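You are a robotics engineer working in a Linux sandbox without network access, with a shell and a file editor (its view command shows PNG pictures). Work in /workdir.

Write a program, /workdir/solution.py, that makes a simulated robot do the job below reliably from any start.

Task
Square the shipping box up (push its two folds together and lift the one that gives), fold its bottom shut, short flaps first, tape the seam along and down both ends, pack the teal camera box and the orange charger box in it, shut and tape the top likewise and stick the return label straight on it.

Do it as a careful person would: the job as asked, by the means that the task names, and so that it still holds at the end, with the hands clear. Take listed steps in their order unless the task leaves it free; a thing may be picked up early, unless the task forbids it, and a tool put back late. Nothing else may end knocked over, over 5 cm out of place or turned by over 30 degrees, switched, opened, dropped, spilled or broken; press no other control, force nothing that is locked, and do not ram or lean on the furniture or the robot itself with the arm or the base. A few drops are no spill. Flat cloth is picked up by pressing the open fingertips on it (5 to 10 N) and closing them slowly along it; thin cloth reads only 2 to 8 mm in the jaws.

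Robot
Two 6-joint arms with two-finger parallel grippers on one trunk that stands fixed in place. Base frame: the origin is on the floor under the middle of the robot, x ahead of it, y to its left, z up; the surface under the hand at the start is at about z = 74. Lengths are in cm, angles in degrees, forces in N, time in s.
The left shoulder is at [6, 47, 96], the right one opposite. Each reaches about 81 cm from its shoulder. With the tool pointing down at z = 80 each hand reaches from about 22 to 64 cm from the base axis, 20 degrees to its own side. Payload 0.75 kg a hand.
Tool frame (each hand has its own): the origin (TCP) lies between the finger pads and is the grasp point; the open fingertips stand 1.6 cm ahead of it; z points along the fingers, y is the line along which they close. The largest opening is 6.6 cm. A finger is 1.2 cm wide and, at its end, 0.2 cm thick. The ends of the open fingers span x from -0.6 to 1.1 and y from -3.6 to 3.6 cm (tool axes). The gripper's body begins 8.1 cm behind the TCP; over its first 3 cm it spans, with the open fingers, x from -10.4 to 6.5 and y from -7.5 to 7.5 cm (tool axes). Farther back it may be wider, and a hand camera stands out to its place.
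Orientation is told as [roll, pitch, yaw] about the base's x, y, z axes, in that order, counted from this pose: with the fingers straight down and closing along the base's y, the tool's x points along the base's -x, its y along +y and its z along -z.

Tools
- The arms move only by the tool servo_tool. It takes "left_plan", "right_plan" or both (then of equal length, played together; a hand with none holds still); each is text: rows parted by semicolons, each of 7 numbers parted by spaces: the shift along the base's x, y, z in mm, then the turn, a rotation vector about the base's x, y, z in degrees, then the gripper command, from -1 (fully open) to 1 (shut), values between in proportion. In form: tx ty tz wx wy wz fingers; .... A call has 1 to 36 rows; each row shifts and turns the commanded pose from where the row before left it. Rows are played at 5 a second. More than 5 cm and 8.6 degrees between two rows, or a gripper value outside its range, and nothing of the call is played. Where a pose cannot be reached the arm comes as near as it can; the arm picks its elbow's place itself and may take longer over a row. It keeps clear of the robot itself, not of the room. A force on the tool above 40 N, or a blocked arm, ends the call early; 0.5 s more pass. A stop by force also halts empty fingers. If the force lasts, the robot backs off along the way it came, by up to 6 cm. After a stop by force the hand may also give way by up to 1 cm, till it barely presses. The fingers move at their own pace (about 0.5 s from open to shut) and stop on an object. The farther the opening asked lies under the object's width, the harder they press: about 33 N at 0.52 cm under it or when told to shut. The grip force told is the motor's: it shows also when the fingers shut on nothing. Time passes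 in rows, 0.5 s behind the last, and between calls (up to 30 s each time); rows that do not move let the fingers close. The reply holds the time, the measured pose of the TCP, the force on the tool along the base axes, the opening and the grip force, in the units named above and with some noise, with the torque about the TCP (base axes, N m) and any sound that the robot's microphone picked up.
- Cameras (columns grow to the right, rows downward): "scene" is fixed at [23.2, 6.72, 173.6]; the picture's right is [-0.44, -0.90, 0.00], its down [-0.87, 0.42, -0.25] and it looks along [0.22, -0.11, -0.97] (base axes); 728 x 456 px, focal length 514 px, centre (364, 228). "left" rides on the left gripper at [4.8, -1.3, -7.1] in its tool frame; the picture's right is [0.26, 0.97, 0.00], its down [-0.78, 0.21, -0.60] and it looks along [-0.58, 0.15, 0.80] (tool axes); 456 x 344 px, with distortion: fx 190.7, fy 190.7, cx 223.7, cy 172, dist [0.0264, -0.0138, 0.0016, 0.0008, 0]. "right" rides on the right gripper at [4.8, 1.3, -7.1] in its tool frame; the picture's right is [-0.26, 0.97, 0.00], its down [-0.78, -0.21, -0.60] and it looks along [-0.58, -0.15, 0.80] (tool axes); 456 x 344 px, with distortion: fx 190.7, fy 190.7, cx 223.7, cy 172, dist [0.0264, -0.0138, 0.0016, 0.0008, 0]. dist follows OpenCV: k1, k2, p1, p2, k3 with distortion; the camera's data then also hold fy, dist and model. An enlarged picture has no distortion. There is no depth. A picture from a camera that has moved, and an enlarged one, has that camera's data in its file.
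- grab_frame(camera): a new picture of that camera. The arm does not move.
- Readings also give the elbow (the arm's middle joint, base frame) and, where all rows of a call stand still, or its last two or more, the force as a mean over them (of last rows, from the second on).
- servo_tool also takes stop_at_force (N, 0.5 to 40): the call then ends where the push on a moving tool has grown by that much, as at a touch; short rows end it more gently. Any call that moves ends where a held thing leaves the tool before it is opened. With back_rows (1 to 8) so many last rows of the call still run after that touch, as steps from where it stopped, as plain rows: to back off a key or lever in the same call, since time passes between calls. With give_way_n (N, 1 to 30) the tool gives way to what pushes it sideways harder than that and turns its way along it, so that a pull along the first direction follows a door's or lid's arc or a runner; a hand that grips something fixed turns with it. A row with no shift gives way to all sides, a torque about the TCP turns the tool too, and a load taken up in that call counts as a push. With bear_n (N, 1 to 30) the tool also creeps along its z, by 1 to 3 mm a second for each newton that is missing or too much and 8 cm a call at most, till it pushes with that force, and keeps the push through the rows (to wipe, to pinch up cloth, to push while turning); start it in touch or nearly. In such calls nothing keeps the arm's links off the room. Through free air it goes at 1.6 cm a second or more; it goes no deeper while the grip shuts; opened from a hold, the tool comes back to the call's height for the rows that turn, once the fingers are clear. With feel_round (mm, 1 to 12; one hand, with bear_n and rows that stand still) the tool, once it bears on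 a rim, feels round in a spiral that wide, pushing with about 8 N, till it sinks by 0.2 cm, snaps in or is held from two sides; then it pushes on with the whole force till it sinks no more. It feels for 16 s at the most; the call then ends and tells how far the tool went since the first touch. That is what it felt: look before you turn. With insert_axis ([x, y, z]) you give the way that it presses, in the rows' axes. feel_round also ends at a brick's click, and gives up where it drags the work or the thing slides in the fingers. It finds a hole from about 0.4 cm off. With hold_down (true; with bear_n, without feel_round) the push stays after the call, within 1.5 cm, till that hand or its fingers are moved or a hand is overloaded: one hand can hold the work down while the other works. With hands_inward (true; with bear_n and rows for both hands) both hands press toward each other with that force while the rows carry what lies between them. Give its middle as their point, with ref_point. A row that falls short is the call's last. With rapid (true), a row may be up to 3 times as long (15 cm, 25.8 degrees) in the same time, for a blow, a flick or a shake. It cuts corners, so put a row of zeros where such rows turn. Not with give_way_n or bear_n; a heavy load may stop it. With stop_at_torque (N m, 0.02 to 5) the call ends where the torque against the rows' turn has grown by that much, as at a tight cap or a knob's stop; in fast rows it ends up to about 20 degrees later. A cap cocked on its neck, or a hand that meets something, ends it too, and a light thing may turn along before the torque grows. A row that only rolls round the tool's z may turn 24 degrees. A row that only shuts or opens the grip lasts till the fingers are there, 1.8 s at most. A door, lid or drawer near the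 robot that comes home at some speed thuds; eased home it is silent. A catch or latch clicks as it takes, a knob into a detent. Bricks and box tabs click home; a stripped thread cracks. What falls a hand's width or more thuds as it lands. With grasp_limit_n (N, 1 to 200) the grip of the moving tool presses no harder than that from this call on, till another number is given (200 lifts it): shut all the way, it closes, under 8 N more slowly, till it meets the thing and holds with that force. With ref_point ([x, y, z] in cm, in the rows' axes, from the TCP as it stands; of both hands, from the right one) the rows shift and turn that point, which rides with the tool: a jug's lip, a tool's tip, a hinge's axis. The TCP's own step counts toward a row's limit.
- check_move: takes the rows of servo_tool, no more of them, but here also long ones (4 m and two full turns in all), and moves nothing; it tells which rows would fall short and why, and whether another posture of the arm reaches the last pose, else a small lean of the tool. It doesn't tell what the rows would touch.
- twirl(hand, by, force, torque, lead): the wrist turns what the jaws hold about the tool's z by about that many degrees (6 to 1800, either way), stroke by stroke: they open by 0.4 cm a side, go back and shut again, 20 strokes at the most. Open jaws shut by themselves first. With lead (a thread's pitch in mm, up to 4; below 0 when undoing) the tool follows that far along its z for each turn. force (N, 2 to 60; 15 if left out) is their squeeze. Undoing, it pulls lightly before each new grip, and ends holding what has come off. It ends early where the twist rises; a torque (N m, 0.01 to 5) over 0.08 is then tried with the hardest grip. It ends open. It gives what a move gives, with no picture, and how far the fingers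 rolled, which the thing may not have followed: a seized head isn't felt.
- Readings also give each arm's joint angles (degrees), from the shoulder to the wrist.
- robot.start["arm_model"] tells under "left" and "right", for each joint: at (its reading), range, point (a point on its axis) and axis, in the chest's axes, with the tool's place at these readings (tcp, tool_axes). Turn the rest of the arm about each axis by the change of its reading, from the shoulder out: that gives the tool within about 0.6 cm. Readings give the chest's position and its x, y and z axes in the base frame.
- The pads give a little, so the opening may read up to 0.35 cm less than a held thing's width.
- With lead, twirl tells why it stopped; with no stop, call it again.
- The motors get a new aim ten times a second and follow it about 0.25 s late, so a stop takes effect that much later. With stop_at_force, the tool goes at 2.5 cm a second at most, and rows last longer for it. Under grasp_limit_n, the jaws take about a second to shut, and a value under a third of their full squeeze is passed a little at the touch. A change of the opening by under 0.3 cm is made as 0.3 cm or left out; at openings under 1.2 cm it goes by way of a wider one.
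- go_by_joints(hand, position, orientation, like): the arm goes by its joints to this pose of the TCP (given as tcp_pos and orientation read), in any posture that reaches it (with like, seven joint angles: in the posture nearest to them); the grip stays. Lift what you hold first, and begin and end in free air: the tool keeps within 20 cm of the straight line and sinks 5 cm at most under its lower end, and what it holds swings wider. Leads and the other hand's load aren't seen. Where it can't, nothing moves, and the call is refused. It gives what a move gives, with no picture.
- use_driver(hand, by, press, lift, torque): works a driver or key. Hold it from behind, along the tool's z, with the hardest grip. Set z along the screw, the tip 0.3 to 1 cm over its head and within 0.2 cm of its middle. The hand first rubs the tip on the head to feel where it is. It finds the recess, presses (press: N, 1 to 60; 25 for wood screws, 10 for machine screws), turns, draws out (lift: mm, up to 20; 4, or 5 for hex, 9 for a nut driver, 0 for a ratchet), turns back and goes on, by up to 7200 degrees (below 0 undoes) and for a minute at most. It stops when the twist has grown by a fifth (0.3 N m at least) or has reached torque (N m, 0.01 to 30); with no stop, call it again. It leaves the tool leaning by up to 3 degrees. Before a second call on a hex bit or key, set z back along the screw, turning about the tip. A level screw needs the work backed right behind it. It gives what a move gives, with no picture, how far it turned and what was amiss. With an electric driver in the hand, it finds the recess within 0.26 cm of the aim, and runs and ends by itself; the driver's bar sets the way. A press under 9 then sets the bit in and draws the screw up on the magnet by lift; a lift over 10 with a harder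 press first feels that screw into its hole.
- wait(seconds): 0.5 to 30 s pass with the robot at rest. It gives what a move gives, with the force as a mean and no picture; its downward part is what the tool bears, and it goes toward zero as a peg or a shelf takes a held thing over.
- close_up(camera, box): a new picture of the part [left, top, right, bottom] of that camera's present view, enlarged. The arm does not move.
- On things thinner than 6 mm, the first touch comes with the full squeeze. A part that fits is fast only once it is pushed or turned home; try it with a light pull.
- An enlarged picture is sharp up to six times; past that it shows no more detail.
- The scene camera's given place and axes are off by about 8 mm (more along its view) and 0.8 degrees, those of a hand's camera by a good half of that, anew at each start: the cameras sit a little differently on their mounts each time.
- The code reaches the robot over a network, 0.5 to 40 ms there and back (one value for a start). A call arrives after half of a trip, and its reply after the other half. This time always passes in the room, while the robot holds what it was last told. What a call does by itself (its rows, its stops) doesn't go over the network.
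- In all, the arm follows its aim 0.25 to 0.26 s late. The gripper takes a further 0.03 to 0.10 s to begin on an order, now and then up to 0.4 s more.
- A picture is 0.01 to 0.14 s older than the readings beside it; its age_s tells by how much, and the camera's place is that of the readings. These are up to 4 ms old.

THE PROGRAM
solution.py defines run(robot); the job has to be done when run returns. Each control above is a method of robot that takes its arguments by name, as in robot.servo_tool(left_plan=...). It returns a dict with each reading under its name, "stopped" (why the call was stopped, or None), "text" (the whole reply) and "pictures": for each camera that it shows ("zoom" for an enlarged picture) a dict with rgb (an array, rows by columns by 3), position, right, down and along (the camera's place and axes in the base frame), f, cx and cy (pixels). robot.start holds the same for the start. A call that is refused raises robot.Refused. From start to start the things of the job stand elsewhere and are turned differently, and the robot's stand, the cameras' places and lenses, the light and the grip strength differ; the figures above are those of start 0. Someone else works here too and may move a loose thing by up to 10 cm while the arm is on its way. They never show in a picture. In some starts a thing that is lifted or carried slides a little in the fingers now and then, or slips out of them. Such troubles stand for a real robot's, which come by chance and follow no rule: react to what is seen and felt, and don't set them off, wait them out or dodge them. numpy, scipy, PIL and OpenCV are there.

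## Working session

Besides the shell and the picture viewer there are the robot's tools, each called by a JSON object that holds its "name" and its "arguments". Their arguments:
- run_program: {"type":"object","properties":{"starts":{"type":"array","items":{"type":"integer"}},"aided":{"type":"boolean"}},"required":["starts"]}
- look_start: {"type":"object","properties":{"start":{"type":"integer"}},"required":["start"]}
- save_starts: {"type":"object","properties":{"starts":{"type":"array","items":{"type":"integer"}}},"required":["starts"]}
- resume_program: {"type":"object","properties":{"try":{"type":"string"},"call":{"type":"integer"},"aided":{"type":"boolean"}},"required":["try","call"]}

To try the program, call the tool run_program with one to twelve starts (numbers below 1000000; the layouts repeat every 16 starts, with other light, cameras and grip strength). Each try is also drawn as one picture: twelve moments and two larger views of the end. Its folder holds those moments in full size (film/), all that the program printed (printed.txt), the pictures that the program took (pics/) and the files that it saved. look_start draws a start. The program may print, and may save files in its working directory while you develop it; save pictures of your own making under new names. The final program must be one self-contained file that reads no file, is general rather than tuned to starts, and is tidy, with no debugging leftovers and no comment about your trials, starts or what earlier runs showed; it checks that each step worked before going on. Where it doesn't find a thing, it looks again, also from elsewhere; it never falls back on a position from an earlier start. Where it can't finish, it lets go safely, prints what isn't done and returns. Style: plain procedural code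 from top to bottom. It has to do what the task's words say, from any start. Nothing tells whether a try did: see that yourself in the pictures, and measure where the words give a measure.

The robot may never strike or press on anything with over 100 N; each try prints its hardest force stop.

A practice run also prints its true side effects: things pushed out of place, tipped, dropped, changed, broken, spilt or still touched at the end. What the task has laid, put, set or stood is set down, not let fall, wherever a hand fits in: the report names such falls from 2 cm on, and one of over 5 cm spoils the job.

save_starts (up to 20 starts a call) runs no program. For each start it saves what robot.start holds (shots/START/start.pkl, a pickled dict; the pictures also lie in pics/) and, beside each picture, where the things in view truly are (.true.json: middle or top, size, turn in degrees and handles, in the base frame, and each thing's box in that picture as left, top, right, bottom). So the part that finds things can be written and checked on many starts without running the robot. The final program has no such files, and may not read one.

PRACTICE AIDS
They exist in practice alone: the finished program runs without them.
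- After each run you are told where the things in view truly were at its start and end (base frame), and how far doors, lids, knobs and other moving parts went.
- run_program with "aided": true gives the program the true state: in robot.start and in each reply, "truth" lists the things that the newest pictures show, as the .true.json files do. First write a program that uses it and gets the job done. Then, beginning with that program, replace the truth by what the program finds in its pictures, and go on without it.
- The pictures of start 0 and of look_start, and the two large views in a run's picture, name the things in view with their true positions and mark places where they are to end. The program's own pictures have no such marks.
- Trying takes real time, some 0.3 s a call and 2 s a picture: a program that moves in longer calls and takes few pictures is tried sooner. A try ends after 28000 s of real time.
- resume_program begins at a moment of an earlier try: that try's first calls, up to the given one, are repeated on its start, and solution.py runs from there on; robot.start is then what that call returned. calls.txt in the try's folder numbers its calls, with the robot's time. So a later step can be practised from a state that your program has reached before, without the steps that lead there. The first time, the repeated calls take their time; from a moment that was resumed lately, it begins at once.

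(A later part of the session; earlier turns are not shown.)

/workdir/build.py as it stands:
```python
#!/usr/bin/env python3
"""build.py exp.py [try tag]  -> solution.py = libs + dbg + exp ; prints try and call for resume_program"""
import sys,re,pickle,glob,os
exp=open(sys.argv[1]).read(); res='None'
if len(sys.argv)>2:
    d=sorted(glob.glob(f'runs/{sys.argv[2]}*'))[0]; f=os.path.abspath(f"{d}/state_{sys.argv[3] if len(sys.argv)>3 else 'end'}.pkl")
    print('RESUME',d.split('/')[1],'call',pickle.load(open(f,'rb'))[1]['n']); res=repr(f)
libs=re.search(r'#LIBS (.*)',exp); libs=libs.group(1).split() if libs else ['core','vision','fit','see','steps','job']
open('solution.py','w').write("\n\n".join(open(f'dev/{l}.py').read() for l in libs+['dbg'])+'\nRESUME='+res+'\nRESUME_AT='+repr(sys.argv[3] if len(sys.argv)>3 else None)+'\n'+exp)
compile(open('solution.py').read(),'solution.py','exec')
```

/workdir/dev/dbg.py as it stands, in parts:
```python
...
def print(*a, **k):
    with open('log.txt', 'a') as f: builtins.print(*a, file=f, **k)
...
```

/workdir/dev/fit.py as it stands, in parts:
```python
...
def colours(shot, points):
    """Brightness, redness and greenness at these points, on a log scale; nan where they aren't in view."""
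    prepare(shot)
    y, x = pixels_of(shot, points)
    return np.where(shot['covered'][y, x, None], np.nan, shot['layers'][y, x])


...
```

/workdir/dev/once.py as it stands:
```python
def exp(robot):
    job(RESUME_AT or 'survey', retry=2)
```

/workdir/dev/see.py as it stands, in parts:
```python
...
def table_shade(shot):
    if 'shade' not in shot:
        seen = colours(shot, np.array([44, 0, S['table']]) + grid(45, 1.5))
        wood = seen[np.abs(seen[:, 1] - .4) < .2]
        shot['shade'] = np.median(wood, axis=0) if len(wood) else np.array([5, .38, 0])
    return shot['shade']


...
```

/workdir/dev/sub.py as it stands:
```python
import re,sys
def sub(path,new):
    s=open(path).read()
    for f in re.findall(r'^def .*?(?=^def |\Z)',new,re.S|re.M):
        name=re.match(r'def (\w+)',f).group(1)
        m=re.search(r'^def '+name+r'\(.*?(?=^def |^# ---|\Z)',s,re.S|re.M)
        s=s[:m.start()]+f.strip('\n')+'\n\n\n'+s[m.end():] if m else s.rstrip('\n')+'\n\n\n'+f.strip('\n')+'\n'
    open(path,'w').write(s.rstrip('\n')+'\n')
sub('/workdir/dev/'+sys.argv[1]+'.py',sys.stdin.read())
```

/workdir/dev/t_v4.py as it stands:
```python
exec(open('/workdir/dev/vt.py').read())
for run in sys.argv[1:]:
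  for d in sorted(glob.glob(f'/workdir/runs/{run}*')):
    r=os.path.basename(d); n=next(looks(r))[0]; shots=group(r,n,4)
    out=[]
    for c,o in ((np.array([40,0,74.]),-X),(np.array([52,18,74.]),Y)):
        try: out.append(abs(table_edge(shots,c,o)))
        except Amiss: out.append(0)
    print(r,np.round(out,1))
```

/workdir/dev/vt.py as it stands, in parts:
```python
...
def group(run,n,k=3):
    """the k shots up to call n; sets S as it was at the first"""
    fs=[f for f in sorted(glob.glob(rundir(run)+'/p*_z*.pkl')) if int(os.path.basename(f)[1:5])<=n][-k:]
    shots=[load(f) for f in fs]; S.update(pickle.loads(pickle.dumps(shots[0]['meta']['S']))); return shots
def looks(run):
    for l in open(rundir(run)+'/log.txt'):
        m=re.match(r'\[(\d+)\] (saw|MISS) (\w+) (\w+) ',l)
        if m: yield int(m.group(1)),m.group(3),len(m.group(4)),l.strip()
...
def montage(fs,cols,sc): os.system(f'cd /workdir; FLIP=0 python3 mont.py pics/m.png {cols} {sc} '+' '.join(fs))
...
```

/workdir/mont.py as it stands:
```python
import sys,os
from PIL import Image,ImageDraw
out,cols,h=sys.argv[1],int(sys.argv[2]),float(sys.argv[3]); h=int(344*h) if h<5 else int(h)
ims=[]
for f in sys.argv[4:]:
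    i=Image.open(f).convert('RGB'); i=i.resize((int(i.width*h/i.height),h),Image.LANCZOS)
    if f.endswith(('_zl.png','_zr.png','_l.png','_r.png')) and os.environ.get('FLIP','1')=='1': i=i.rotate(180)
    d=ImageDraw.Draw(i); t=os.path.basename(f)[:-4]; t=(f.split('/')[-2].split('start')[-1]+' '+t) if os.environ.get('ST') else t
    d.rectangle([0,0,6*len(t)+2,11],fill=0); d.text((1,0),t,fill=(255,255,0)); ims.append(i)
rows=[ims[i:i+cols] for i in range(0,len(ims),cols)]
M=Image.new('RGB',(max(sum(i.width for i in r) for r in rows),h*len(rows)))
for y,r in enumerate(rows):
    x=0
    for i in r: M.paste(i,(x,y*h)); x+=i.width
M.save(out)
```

```bash
cd /workdir; cat > dev/t_v5.py <<'E'
exec(open('/workdir/dev/vt.py').read())
r='110_start3'; n=next(looks(r))[0]; shots=group(r,n,4)
c,out=np.array([52,18,74.]),Y
offsets = np.arange(2, 48, 2.)
points = c + offsets[:, None, None] * out + np.arange(-20, 20.1)[:, None] * np.cross(out, Z)
for s in shots:
    w=np.exp(-(((colours(s, points) - table_shade(s)) / [.7, .14, .1]) ** 2).sum(-1)); print(s['camera'],table_shade(s),np.nansum(w,1).round().astype(int),np.isfinite(w).sum(1)[::4])
montage([s['file']+'.png' for s in shots[:2]],2,.7)
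E
python3 dev/t_v5.py
```

```text
scene [5.14 0.37 0.04] [39 32 15  6  8 17 23 25 27 37 40 40 40 33 30 25 23 20 13  0  0  0  0] [41 41 41 41 25 13]
left [5.04 0.38 0.03] [30 15  8  6 10 16 16 11  7  1  0  0  0  0  0  0  0  0  0  0  0  0  0] [41 28  7  0  0  0]
scene [5.13 0.37 0.04] [37 31 13  6  8 17 14  2  0  0  0  0  0  0  0  0  0  0  0  0  0  0  0] [40 40  3  0  0  0]
right [5.15 0.37 0.03] [33 29 18 10  4  1  2  4  5  7  7  4  2  3  3  3  4 10 11  7  0  0  0] [35 30 24 19 14 10]
```

View /workdir/pics/m.png

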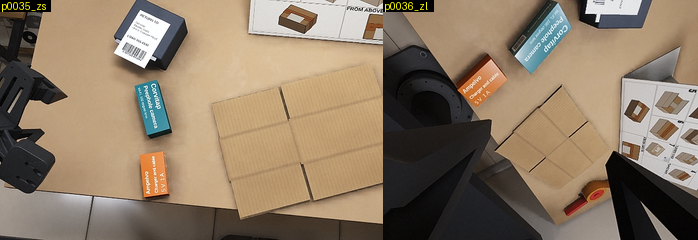

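```bash
cd /workdir; python3 dev/sub.py see <<'E'
def table_edge(shots, c, out):
    """How far along this direction from the base axis the table is seen to reach, from c on."""
    offsets = np.arange(2, 45, .3)
    points = c + offsets[:, None, None] * out + np.arange(-20, 20.1)[:, None] * np.cross(out, Z)
    woody = np.hstack([np.exp(-(((colours(shot, points) - table_shade(shot)) / [.7, .14, .1]) ** 2).sum(-1)) for shot in shots])
    last = np.cumsum(np.nansum(woody - .3, axis=1) - .1).argmax()
    step = np.nansum(woody[:-4] - woody[4:], axis=1) * (np.abs(offsets[2:-2] - offsets[last]) < 6)
    return c @ out + offsets[step.argmax() + 2 if step.max() > 10 else last]
E
python3 dev/t_v4.py 110; python3 build.py dev/once.py 111_start4 square_up
```

```text
110_start0 [23.3 47.9]
110_start11 [27.2 42.2]
110_start14 [27.2 51.8]
110_start3 [27.5 56.3]
110_start4 [28.4 47.9]
110_start7 [27.8 42.8]
RESUME 111_start4 call 162
```

```bash
cd /workdir
cat > s <<'E'
#!/bin/bash
# s RUN [n] : short logs
for d in /workdir/runs/$1*; do echo "== $(basename $d)"; cat $d/log.txt $d/printed.txt | grep -vE "room|^\[[0-9]{2}\] saw|saw (teal|orange|return).* [0-9]+ q=0.[3-9]|^File|^mark|^real|^table" | sed 's/shipping //; s/ tilt=/ t/; s/ yaw=/ y/; s/ w[KR]=[0-9]*//g; s/(the readings.*//' | cut -c1-${3:-135} | tail -${2:-12}; done
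E
chmod +x s; python3 build.py dev/once.py
```

```text
(no output)
```

{"name": "run_program", "arguments": {"starts": [3,4,11,14], "aided": true}}

```text
start 3: the program ran to its end; ended at 858 s after 369 calls; force stops 1, the hardest at 40 N; side effects: none; picture: runs/112_start3/film.png
truly, at the start (base frame, cm): shipping box middle [41.5, 0.0, 74.2], turned -70.0 degrees; teal camera box middle [47.2, 26.9, 76.1], turned -158.0 degrees; shipping box inside top [37.3, -1.5, 82.3], turned -70.0 degrees; orange charger box middle [33.0, 24.6, 75.7], turned 14.0 degrees; return label middle [61.4, 30.5, 81.5], turned -112.0 degrees; shipping box left bottom flap middle [32.3, -0.1, 74.8], turned to 0.0 degrees (shut 90.0, open 0.0); shipping box front bottom flap middle [32.9, -3.1, 74.2], turned to 0.0 degrees (shut 90.0, open 0.0); shipping box left wall middle [40.5, 2.8, 74.8], turned to 2.0 degrees (shut 90.0, open 0.0); shipping box back bottom flap middle [38.3, -18.2, 75.1], turned to 0.0 degrees (shut 90.0, open 0.0); shipping box back wall middle [46.9, -15.1, 75.1], turned to 178.0 degrees (shut 90.0, open 0.0); shipping box left top flap middle [48.7, 5.8, 74.8], turned to 0.0 degrees (shut 90.0, open 0.0); shipping box front top flap middle [50.1, 3.0, 74.2], turned to 0.0 degrees (shut 90.0, open 0.0); shipping box back top flap middle [55.5, -12.0, 75.1], turned to 0.0 degrees (shut 90.0, open 0.0); label feeder middle [63.8, 29.5, 77.7], turned -112.0 degrees
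truly, at the end (base frame, cm): shipping box middle [41.2, -17.6, 87.1], turned -8.0 degrees; teal camera box middle [47.7, 29.9, 76.5], turned 171.0 degrees; shipping box inside top [42.4, -9.5, 91.6], turned -8.0 degrees; orange charger box middle [35.6, 28.6, 75.7], turned 92.0 degrees; return label middle [61.4, 30.5, 81.5], turned -112.0 degrees; shipping box front bottom flap middle [41.7, -14.4, 94.6], turned to 53.2 degrees (shut 90.0, open 0.0); shipping box left bottom flap middle [35.2, -8.5, 92.1], turned to 86.7 degrees (shut 90.0, open 0.0); shipping box right bottom flap middle [49.3, -10.6, 91.8], turned to 90.2 degrees (shut 90.0, open 0.0); shipping box back bottom flap middle [43.0, -3.2, 95.8], turned to 27.2 degrees (shut 90.0, open 0.0); shipping box left wall middle [31.2, -8.0, 87.1], turned to 90.8 degrees (shut 90.0, open 0.0); shipping box front top flap middle [41.2, -17.6, 78.0], turned to 0.1 degrees (shut 90.0, open 0.0); shipping box back wall middle [43.2, -1.4, 87.1], turned to 89.2 degrees (shut 90.0, open 0.0); shipping box left top flap middle [31.1, -7.9, 78.4], turned to -0.9 degrees (shut 90.0, open 0.0); red tape gun middle [49.7, -45.2, 76.9], turned 17.0 degrees
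truly, parts that move: shipping box left bottom flap turns from 90 (shut) to 0 (open) degrees: 0 at the start, -0.5 to 142.3 on the way, 86.7 at the end; shipping box front bottom flap turns from 90 (shut) to 0 (open) degrees: 0 at the start, -1.1 to 90.4 on the way, 53.2 at the end; shipping box left wall turns from 90 (shut) to 0 (open) degrees: 2 at the start, 2 to 135 on the way, 90.8 at the end; shipping box back bottom flap turns from 90 (shut) to 0 (open) degrees: 0 at the start, -151.9 to 90.3 on the way, 27.2 at the end; shipping box back wall turns from 90 (shut) to 0 (open) degrees: 178 at the start, 45 to 178 on the way, 89.2 at the end; shipping box left top flap turns from 90 (shut) to 0 (open) degrees: 0 at the start, -1.3 to 0 on the way, -0.9 at the end; shipping box front top flap turns from 90 (shut) to 0 (open) degrees: 0 at the start, -0.1 to 7.4 on the way, 0.1 at the end; shipping box back top flap turns from 90 (shut) to 0 (open) degrees: 0 at the start, -1.4 to 1.6 on the way, 1.2 at the end

start 4: the program ran to its end; ended at 364 s after 217 calls; force stops 2, the hardest at 44 N; side effects: parcel left is still touched; parcel back bottom is still touched; picture: runs/112_start4/film.png
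truly, at the start (base frame, cm): shipping box middle [43.7, -8.9, 74.2], turned -76.0 degrees; teal camera box middle [43.5, 23.1, 76.1], turned -25.0 degrees; shipping box inside top [39.4, -10.0, 82.3], turned -76.0 degrees; orange charger box middle [36.5, 12.0, 75.7], turned 94.0 degrees; return label middle [58.2, 16.6, 81.5], turned -87.0 degrees; shipping box left bottom flap middle [34.5, -8.1, 74.8], turned to 0.0 degrees (shut 90.0, open 0.0); label feeder middle [60.8, 16.7, 77.7], turned -87.0 degrees; shipping box front bottom flap middle [34.8, -11.1, 74.2], turned to 0.0 degrees (shut 90.0, open 0.0); shipping box left wall middle [43.0, -6.0, 74.8], turned to 2.0 degrees (shut 90.0, open 0.0); shipping box left top flap middle [51.5, -3.9, 74.8], turned to 0.0 degrees (shut 90.0, open 0.0); shipping box back bottom flap middle [38.7, -26.7, 75.1], turned to 0.0 degrees (shut 90.0, open 0.0); shipping box front top flap middle [52.6, -6.8, 74.2], turned to 0.0 degrees (shut 90.0, open 0.0); shipping box back wall middle [47.5, -24.5, 75.1], turned to 178.0 degrees (shut 90.0, open 0.0); shipping box back top flap middle [56.4, -22.3, 75.1], turned to 0.0 degrees (shut 90.0, open 0.0)
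truly, at the end (base frame, cm): shipping box middle [43.3, -4.6, 74.2], turned -91.0 degrees; teal camera box middle [35.9, 27.8, 76.1], turned -91.0 degrees; shipping box inside top [38.8, -4.6, 82.4], turned -91.0 degrees; orange charger box middle [43.9, 27.8, 75.7], turned 91.0 degrees; return label middle [58.2, 16.6, 81.5], turned -87.0 degrees; shipping box left wall middle [43.4, 2.9, 81.7], turned to 62.7 degrees (shut 90.0, open 0.0); shipping box right wall middle [43.1, -19.4, 81.4], turned to 62.7 degrees (shut 90.0, open 0.0); shipping box left top flap middle [52.1, 2.8, 81.7], turned to -0.3 degrees (shut 90.0, open 0.0); shipping box left bottom flap middle [34.6, 3.0, 81.6], turned to 0.2 degrees (shut 90.0, open 0.0); shipping box right top flap middle [51.9, -19.5, 81.4], turned to 0.2 degrees (shut 90.0, open 0.0); shipping box right bottom flap middle [34.4, -19.3, 81.4], turned to -0.1 degrees (shut 90.0, open 0.0); shipping box back wall middle [43.2, -12.0, 88.8], turned to 117.3 degrees (shut 90.0, open 0.0); shipping box front top flap middle [52.4, -4.7, 74.3], turned to 0.9 degrees (shut 90.0, open 0.0); shipping box front bottom flap middle [34.2, -4.5, 74.3], turned to 0.6 degrees (shut 90.0, open 0.0); shipping box back bottom flap middle [38.0, -11.9, 92.9], turned to -88.1 degrees (shut 90.0, open 0.0); shipping box back top flap middle [52.4, -12.1, 88.8], turned to -0.0 degrees (shut 90.0, open 0.0)
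truly, parts that move: shipping box left bottom flap turns from 90 (shut) to 0 (open) degrees: 0 at the start, 0 to 0.2 on the way, 0.2 at the end; shipping box front bottom flap turns from 90 (shut) to 0 (open) degrees: 0 at the start, -0.1 to 1.6 on the way, 0.6 at the end; shipping box left wall turns from 90 (shut) to 0 (open) degrees: 2 at the start, 2 to 62.7 on the way, 62.7 at the end; shipping box left top flap turns from 90 (shut) to 0 (open) degrees: 0 at the start, -0.3 to 0 on the way, -0.3 at the end; shipping box back bottom flap turns from 90 (shut) to 0 (open) degrees: 0 at the start, -150.5 to 0 on the way, -88.1 at the end; shipping box front top flap turns from 90 (shut) to 0 (open) degrees: 0 at the start, 0 to 1.6 on the way, 0.9 at the end; shipping box back wall turns from 90 (shut) to 0 (open) degrees: 178 at the start, 117.3 to 178 on the way, 117.3 at the end; shipping box back top flap turns from 90 (shut) to 0 (open) degrees: 0 at the start, 0 to 0 on the way, -0 at the end

start 11: the program ran to its end; ended at 795 s after 413 calls; force stops 0; side effects: none; picture: runs/112_start11/film.png
truly, at the start (base frame, cm): teal camera box middle [47.7, 18.7, 76.1], turned -63.0 degrees; shipping box inside top [41.9, -8.3, 82.3], turned -97.0 degrees; orange charger box middle [32.6, 12.3, 75.7], turned 81.0 degrees; return label middle [58.9, 12.5, 81.5], turned -90.0 degrees; shipping box left bottom flap middle [38.1, -4.8, 74.8], turned to 0.0 degrees (shut 90.0, open 0.0); shipping box front bottom flap middle [37.3, -7.7, 74.2], turned to 0.0 degrees (shut 90.0, open 0.0); shipping box back bottom flap middle [35.3, -23.6, 75.1], turned to 0.0 degrees (shut 90.0, open 0.0); shipping box left wall middle [46.8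, -5.9, 74.8], turned to 2.0 degrees (shut 90.0, open 0.0); shipping box back wall middle [44.3, -24.7, 75.1], turned to 178.0 degrees (shut 90.0, open 0.0); shipping box left top flap middle [55.4, -7.0, 74.8], turned to 0.0 degrees (shut 90.0, open 0.0); shipping box front top flap middle [55.4, -10.0, 74.2], turned to 0.0 degrees (shut 90.0, open 0.0); shipping box back top flap middle [53.4, -25.9, 75.1], turned to 0.0 degrees (shut 90.0, open 0.0); label feeder middle [61.5, 12.5, 77.7], turned -90.0 degrees
truly, at the end (base frame, cm): shipping box middle [39.9, -18.2, 87.1], turned -12.0 degrees; teal camera box middle [36.1, 27.7, 76.1], turned -91.0 degrees; shipping box inside top [41.7, -10.2, 91.6], turned -12.0 degrees; orange charger box middle [44.8, 28.7, 75.7], turned -90.0 degrees; return label middle [58.9, 12.5, 81.5], turned -90.0 degrees; shipping box front bottom flap middle [40.6, -15.0, 94.7], turned to 53.0 degrees (shut 90.0, open 0.0); shipping box left bottom flap middle [34.8, -8.6, 92.0], turned to 87.4 degrees (shut 90.0, open 0.0); shipping box right bottom flap middle [48.7, -11.7, 91.7], turned to 91.6 degrees (shut 90.0, open 0.0); shipping box back bottom flap middle [43.1, -4.1, 95.8], turned to 28.2 degrees (shut 90.0, open 0.0); shipping box left wall middle [30.8, -7.8, 87.1], turned to 89.8 degrees (shut 90.0, open 0.0); shipping box right wall middle [52.6, -12.6, 87.1], turned to 89.8 degrees (shut 90.0, open 0.0); shipping box front top flap middle [40.0, -18.1, 78.0], turned to 1.6 degrees (shut 90.0, open 0.0); shipping box back wall middle [43.5, -2.2, 87.1], turned to 90.2 degrees (shut 90.0, open 0.0); shipping box left top flap middle [30.8, -7.8, 78.4], turned to -0.0 degrees (shut 90.0, open 0.0); shipping box right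 top flap middle [52.6, -12.6, 78.4], turned to 1.0 degrees (shut 90.0, open 0.0)
truly, parts that move: shipping box left bottom flap turns from 90 (shut) to 0 (open) degrees: 0 at the start, -3.4 to 139.2 on the way, 87.4 at the end; shipping box front bottom flap turns from 90 (shut) to 0 (open) degrees: 0 at the start, -1.8 to 90.4 on the way, 53 at the end; shipping box back bottom flap turns from 90 (shut) to 0 (open) degrees: 0 at the start, -156.9 to 90.4 on the way, 28.2 at the end; shipping box left wall turns from 90 (shut) to 0 (open) degrees: 2 at the start, 2 to 132.1 on the way, 89.8 at the end; shipping box back wall turns from 90 (shut) to 0 (open) degrees: 178 at the start, 47.9 to 178 on the way, 90.2 at the end; shipping box left top flap turns from 90 (shut) to 0 (open) degrees: 0 at the start, 0 to 0 on the way, -0 at the end; shipping box front top flap turns from 90 (shut) to 0 (open) degrees: 0 at the start, -0.4 to 11.9 on the way, 1.6 at the end; shipping box back top flap turns from 90 (shut) to 0 (open) degrees: 0 at the start, -1 to 2.6 on the way, 1.7 at the end

start 14: the program ran to its end; ended at 397 s after 198 calls; force stops 1, the hardest at 40 N; side effects: none; picture: runs/112_start14/film.png
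truly, at the start (base frame, cm): shipping box middle [45.1, -8.2, 74.2], turned -76.0 degrees; teal camera box middle [46.0, 23.5, 76.1], turned -75.0 degrees; shipping box inside top [40.8, -9.3, 82.3], turned -76.0 degrees; orange charger box middle [35.9, 27.1, 75.7], turned 3.0 degrees; return label middle [56.8, 24.5, 81.5], turned -89.0 degrees; shipping box left bottom flap middle [35.9, -7.5, 74.8], turned to 0.0 degrees (shut 90.0, open 0.0); shipping box front bottom flap middle [36.3, -10.5, 74.2], turned to 0.0 degrees (shut 90.0, open 0.0); shipping box left wall middle [44.4, -5.3, 74.8], turned to 2.0 degrees (shut 90.0, open 0.0); shipping box back bottom flap middle [40.3, -26.0, 75.1], turned to 0.0 degrees (shut 90.0, open 0.0); shipping box left top flap middle [52.8, -3.1, 74.8], turned to 0.0 degrees (shut 90.0, open 0.0); shipping box front top flap middle [53.9, -5.9, 74.2], turned to 0.0 degrees (shut 90.0, open 0.0); shipping box back wall middle [49.1, -23.7, 75.1], turned to 178.0 degrees (shut 90.0, open 0.0); shipping box right bottom flap middle [41.4, -28.8, 74.5], turned to -0.0 degrees (shut 90.0, open 0.0); shipping box right wall middle [49.9, -26.6, 74.5], turned to 2.0 degrees (shut 90.0, open 0.0); shipping box back top flap middle [57.9, -21.4, 75.1], turned to 0.0 degrees (shut 90.0, open 0.0); label feeder middle [59.4, 24.5, 77.7], turned -89.0 degrees
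truly, at the end (base frame, cm): shipping box middle [51.0, 0.1, 74.2], turned -56.0 degrees; teal camera box middle [37.7, 39.4, 76.1], turned -90.0 degrees; shipping box inside top [47.3, -2.4, 82.3], turned -56.0 degrees; orange charger box middle [35.9, 27.1, 75.7], turned 3.0 degrees; return label middle [56.8, 24.5, 81.5], turned -89.0 degrees; shipping box back bottom flap middle [54.6, -15.1, 85.0], turned to -83.0 degrees (shut 90.0, open 0.0)
truly, parts that move: shipping box left bottom flap turns from 90 (shut) to 0 (open) degrees: 0 at the start, 0 to 0 on the way, 0 at the end; shipping box front bottom flap turns from 90 (shut) to 0 (open) degrees: 0 at the start, 0 to 1 on the way, 1 at the end; shipping box left wall turns from 90 (shut) to 0 (open) degrees: 2 at the start, 2 to 70.3 on the way, 31.7 at the end; shipping box back bottom flap turns from 90 (shut) to 0 (open) degrees: 0 at the start, -151.6 to 0 on the way, -83 at the end; shipping box left top flap turns from 90 (shut) to 0 (open) degrees: 0 at the start, -0.3 to 0 on the way, -0.3 at the end; shipping box front top flap turns from 90 (shut) to 0 (open) degrees: 0 at the start, 0 to 1.6 on the way, 1.2 at the end; shipping box back wall turns from 90 (shut) to 0 (open) degrees: 178 at the start, 109.7 to 178 on the way, 156.4 at the end; shipping box right bottom flap turns from 90 (shut) to 0 (open) degrees: -0 at the start, -1.3 to 0.4 on the way, 0.4 at the end
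```

```bash
cd /workdir; ./s 112 22
```

```text
== 112_start11
Trouble: the fingers missed the teal camera box
[121] saw slr 46.0 -8.6 82 q=0.33/0.95 w3 f0 0 0 0 | T 
MARK loosen_creases 121 t=208
[155] saw slr 42.8 -6.9 97 q=0.33/0.94 w3 f0 0 -3 0 | T 
[184] saw sr 42.8 -6.9 96 q=0.32/0.81 w3 f0 0 0 0 | T  wL=2
[232] saw slr 42.9 -7.0 97 q=0.27/0.91 w12 f0 0 -90 0 | T c=43.1 -7.3 74.2 y-83 t0 bK=-89 bR=-1
MARK square_up 232 t=372
[262] saw slr 42.2 -10.7 91 q=0.26/0.96 w46 f0 0 -90 0 | T c=42.5 -11.0 74.2 y-90 t0 bK=-87 bR=-1 tK=1 wL=46
[294] saw slr 41.8 -11.0 91 q=0.29/0.96 w78 f0 0 -84 0 | T c=42.1 -11.3 74.2 y-89 t0 bK=-83 bR=-0 tK=1 tR=1 wL=78
MARK stand_box 294 t=503
[311] saw slr 39.5 -5.7 90 q=0.20/0.95 w80 f0 -3 -81 0 | T c=31.7 -4.2 87.1 y-91 t90 bK=-83 tF=1 tK=1 tR=1 wL=79
[328] saw slr 42.1 -7.1 165 q=0.26/0.91 w84 f-3 -3 -84 0 | T c=39.4 -15.0 87.1 y-15 t90 bK=-83 tF=1 tR=1 wL=85
MARK fold_bottom_short_flaps 328 t=570
[349] saw slr 42.1 -6.1 159 q=0.26/0.95 w90 f-3 12 -84 15 | T c=39.4 -14.1 87.1 y-21 t90 bK=-83 bL=13 bR=14 tR=1 wL=90
[369] saw slr 41.8 -5.6 159 q=0.32/0.93 w88 f-3 96 -84 99 | T c=38.8 -13.5 87.1 y-20 t90 bF=-1 bK=-83 bL=94 bR=96 wL=88
MARK seal_bottom 369 t=684
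[404] saw sr 42.4 -12.7 175 q=0.32/0.78 w92 f54 -27 72 -99 | T c=42.2 -20.8 87.1 y-6 t90 bF=53 bK=90 bL=91 bR=92 tF=9 tK=2 wL=92
Trouble: the long flaps are not shut
[412] saw slr 41.5 -9.9 168 q=0.30/0.88 w90 f54 87 27 108 | T c=39.9 -18.2 87.1 y-12 t90 bF=53 bK=28 bL=87 bR=92 tF=2 tR=1 wL=90
Trouble: it is out of reach
GAVE UP seal_bottom
MARK end 412 t=790
== 112_start14
MARK survey 0 t=0
[54] still teal d=-0.3 0.6 q=0.25/0.25
MARK loosen_creases 76 t=141
[81] still d=-0.3 -0.3 q=0.19/0.30
[108] saw sr 43.7 -3.7 99 q=0.29/0.75 w3 f0 0 3 0 | T c=44.0 -3.4 74.2 y-81 t0 wL=2
[158] saw slr 43.8 -3.6 100 q=0.27/0.84 w12 f0 0 -87 0 | T c=44.2 -3.5 74.2 y-80 t0 bK=-86
MARK square_up 158 t=264
[163] still d=0.1 0.0 q=0.14/0.17
[176] >> stopped in row 6 (left hand): the force on the tool passed its limit at 40 N 
Trouble: stopped in row 6 (left hand): the force on the tool passed its limit at 40 N 
[179] >> heard: thud @ park:324
[185] MISS slr 49.9 -0.2 126 q=0.12/0.72 w12 f0 0 -87 0 | T c=51.0 0.1 74.2 y-56 t0 bK=-83
[189] MISS slrslr 50.0 -0.3 124 q=0.14/0.74 w12 f0 0 -87 0 | T c=51.0 0.1 74.2 y-56 t0 bK=-83
[197] MISS slrslrslr 50.1 -0.2 123 q=0.15/0.81 w12 f0 0 -87 0 | T c=51.0 0.1 74.2 y-56 t0 bK=-83
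Trouble: the box is not to be seen
GAVE UP square_up
MARK end 197 t=367
== 112_start3
[215] saw slr 38.7 1.9 65 q=0.25/0.95 w78 f0 0 -75 0 | T c=38.3 1.6 74.2 y-114 t0 bK=-75 bR=1 tL=-1 tR=0 wL=80
MARK stand_box 215 t=401
[220] >> right hand out of reach, approached as far as the arm can: row 8 (row 8: the arm would meet the robot's body; short by 0.4 cm 
[232] MISS slr 38.4 -8.8 90 q=0.14/0.96 w78 f0 0 -75 0 | T c=30.2 -2.5 87.1 y-88 t90 bF=1 bK=-75 tF=1 tL=-1 tR=0 wL=75
[236] MISS slrslr 38.3 -8.7 90 q=0.14/0.96 w78 f0 0 -75 0 | T c=30.2 -2.5 87.1 y-88 t90 bF=1 bK=-75 tF=1 tL=-1 tR=0 wL=75
[244] MISS slrslrslr 38.5 -9.1 91 q=0.14/0.97 w78 f0 0 -75 0 | T c=30.2 -2.5 87.1 y-88 t90 bF=1 bK=-75 tF=1 tL=-1 tR=0 wL=75
Trouble: the box is not to be seen
[253] MISS slr 38.5 -8.8 89 q=0.14/0.97 w78 f0 0 -75 0 | T c=30.2 -2.5 87.1 y-88 t90 bF=1 bK=-75 tF=1 tL=-1 tR=0 wL=75
[257] MISS slrslr 38.3 -8.4 90 q=0.13/0.97 w78 f0 0 -75 0 | T c=30.2 -2.5 87.1 y-88 t90 bF=1 bK=-75 tF=1 tL=-1 tR=0 wL=75
[265] saw slrslrslr 38.0 -4.6 91 q=0.18/0.92 w76 f0 -3 -72 -3 | T c=30.2 -2.5 87.1 y-88 t90 bF=1 bK=-75 tF=1 tL=-1 tR=0 wL=75
[270] still d=-0.3 -0.1 q=0.17/0.91
[284] saw slr 41.8 -6.5 166 q=0.23/0.92 w82 f-3 0 -78 -3 | T c=39.3 -14.1 87.1 y-13 t90 bF=1 bK=-75 bR=0 tF=1 tL=-1 tR=0 wL=84
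MARK fold_bottom_short_flaps 284 t=628
[305] saw slr 41.9 -6.0 160 q=0.24/0.95 w90 f-3 12 -78 12 | T c=39.3 -13.5 87.1 y-20 t90 bF=1 bK=-75 bL=13 bR=15 tF=1 tL=-1 tR=0 wL=90
[325] saw slr 41.8 -5.6 160 q=0.27/0.94 w88 f-3 90 -75 93 | T c=38.9 -13.2 87.1 y-19 t90 bF=1 bK=-75 bL=86 bR=90 tL=-1 wL=88
MARK seal_bottom 325 t=745
[360] saw sr 42.3 -11.9 174 q=0.20/0.74 w90 f84 9 -27 -102 | T c=42.1 -19.4 87.1 y-6 t90 bF=90 bK=88 bL=90 bR=90 tF=3 tK=-1 tL=-1 wL=92
Trouble: the long flaps are not shut
[368] saw slr 41.9 -9.6 172 q=0.21/0.90 w90 f51 90 30 126 | T c=41.2 -17.6 87.1 y-8 t90 bF=53 bK=27 bL=87 bR=90 tL=-1 wL=91
Trouble: it is out of reach
GAVE UP seal_bottom
MARK end 368 t=852
== 112_start4
MARK survey 0 t=0
[102] saw slr 44.5 -8.9 104 q=0.32/0.98 w3 f0 0 0 0 | T c=43.7 -8.9 74.2 y-76 t0
MARK loosen_creases 102 t=178
[130] saw sr 43.5 -4.2 98 q=0.30/0.83 w3 f0 0 3 0 | T c=42.8 -4.4 74.2 y-82 t0 wL=2
[175] saw slr 43.7 -4.4 99 q=0.30/0.95 w12 f0 0 -87 0 | T c=42.8 -4.6 74.2 y-82 t0 bK=-85
MARK square_up 175 t=294
[190] >> stopped in row 7 (left hand): the force on the tool passed its limit at 40 N 
Trouble: stopped in row 7 (left hand): the force on the tool passed its limit at 40 N 
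[199] saw slr 43.3 -3.5 92 q=0.30/0.94 w12 f0 0 -84 0 | T c=42.5 -3.7 74.2 y-88 t0 bK=-84
[216] >> stopped in row 6 (left hand): the force on the tool passed its limit at 44 N 
Trouble: stopped in row 6 (left hand): the force on the tool passed its limit at 44 N 
GAVE UP square_up
MARK end 216 t=364
```

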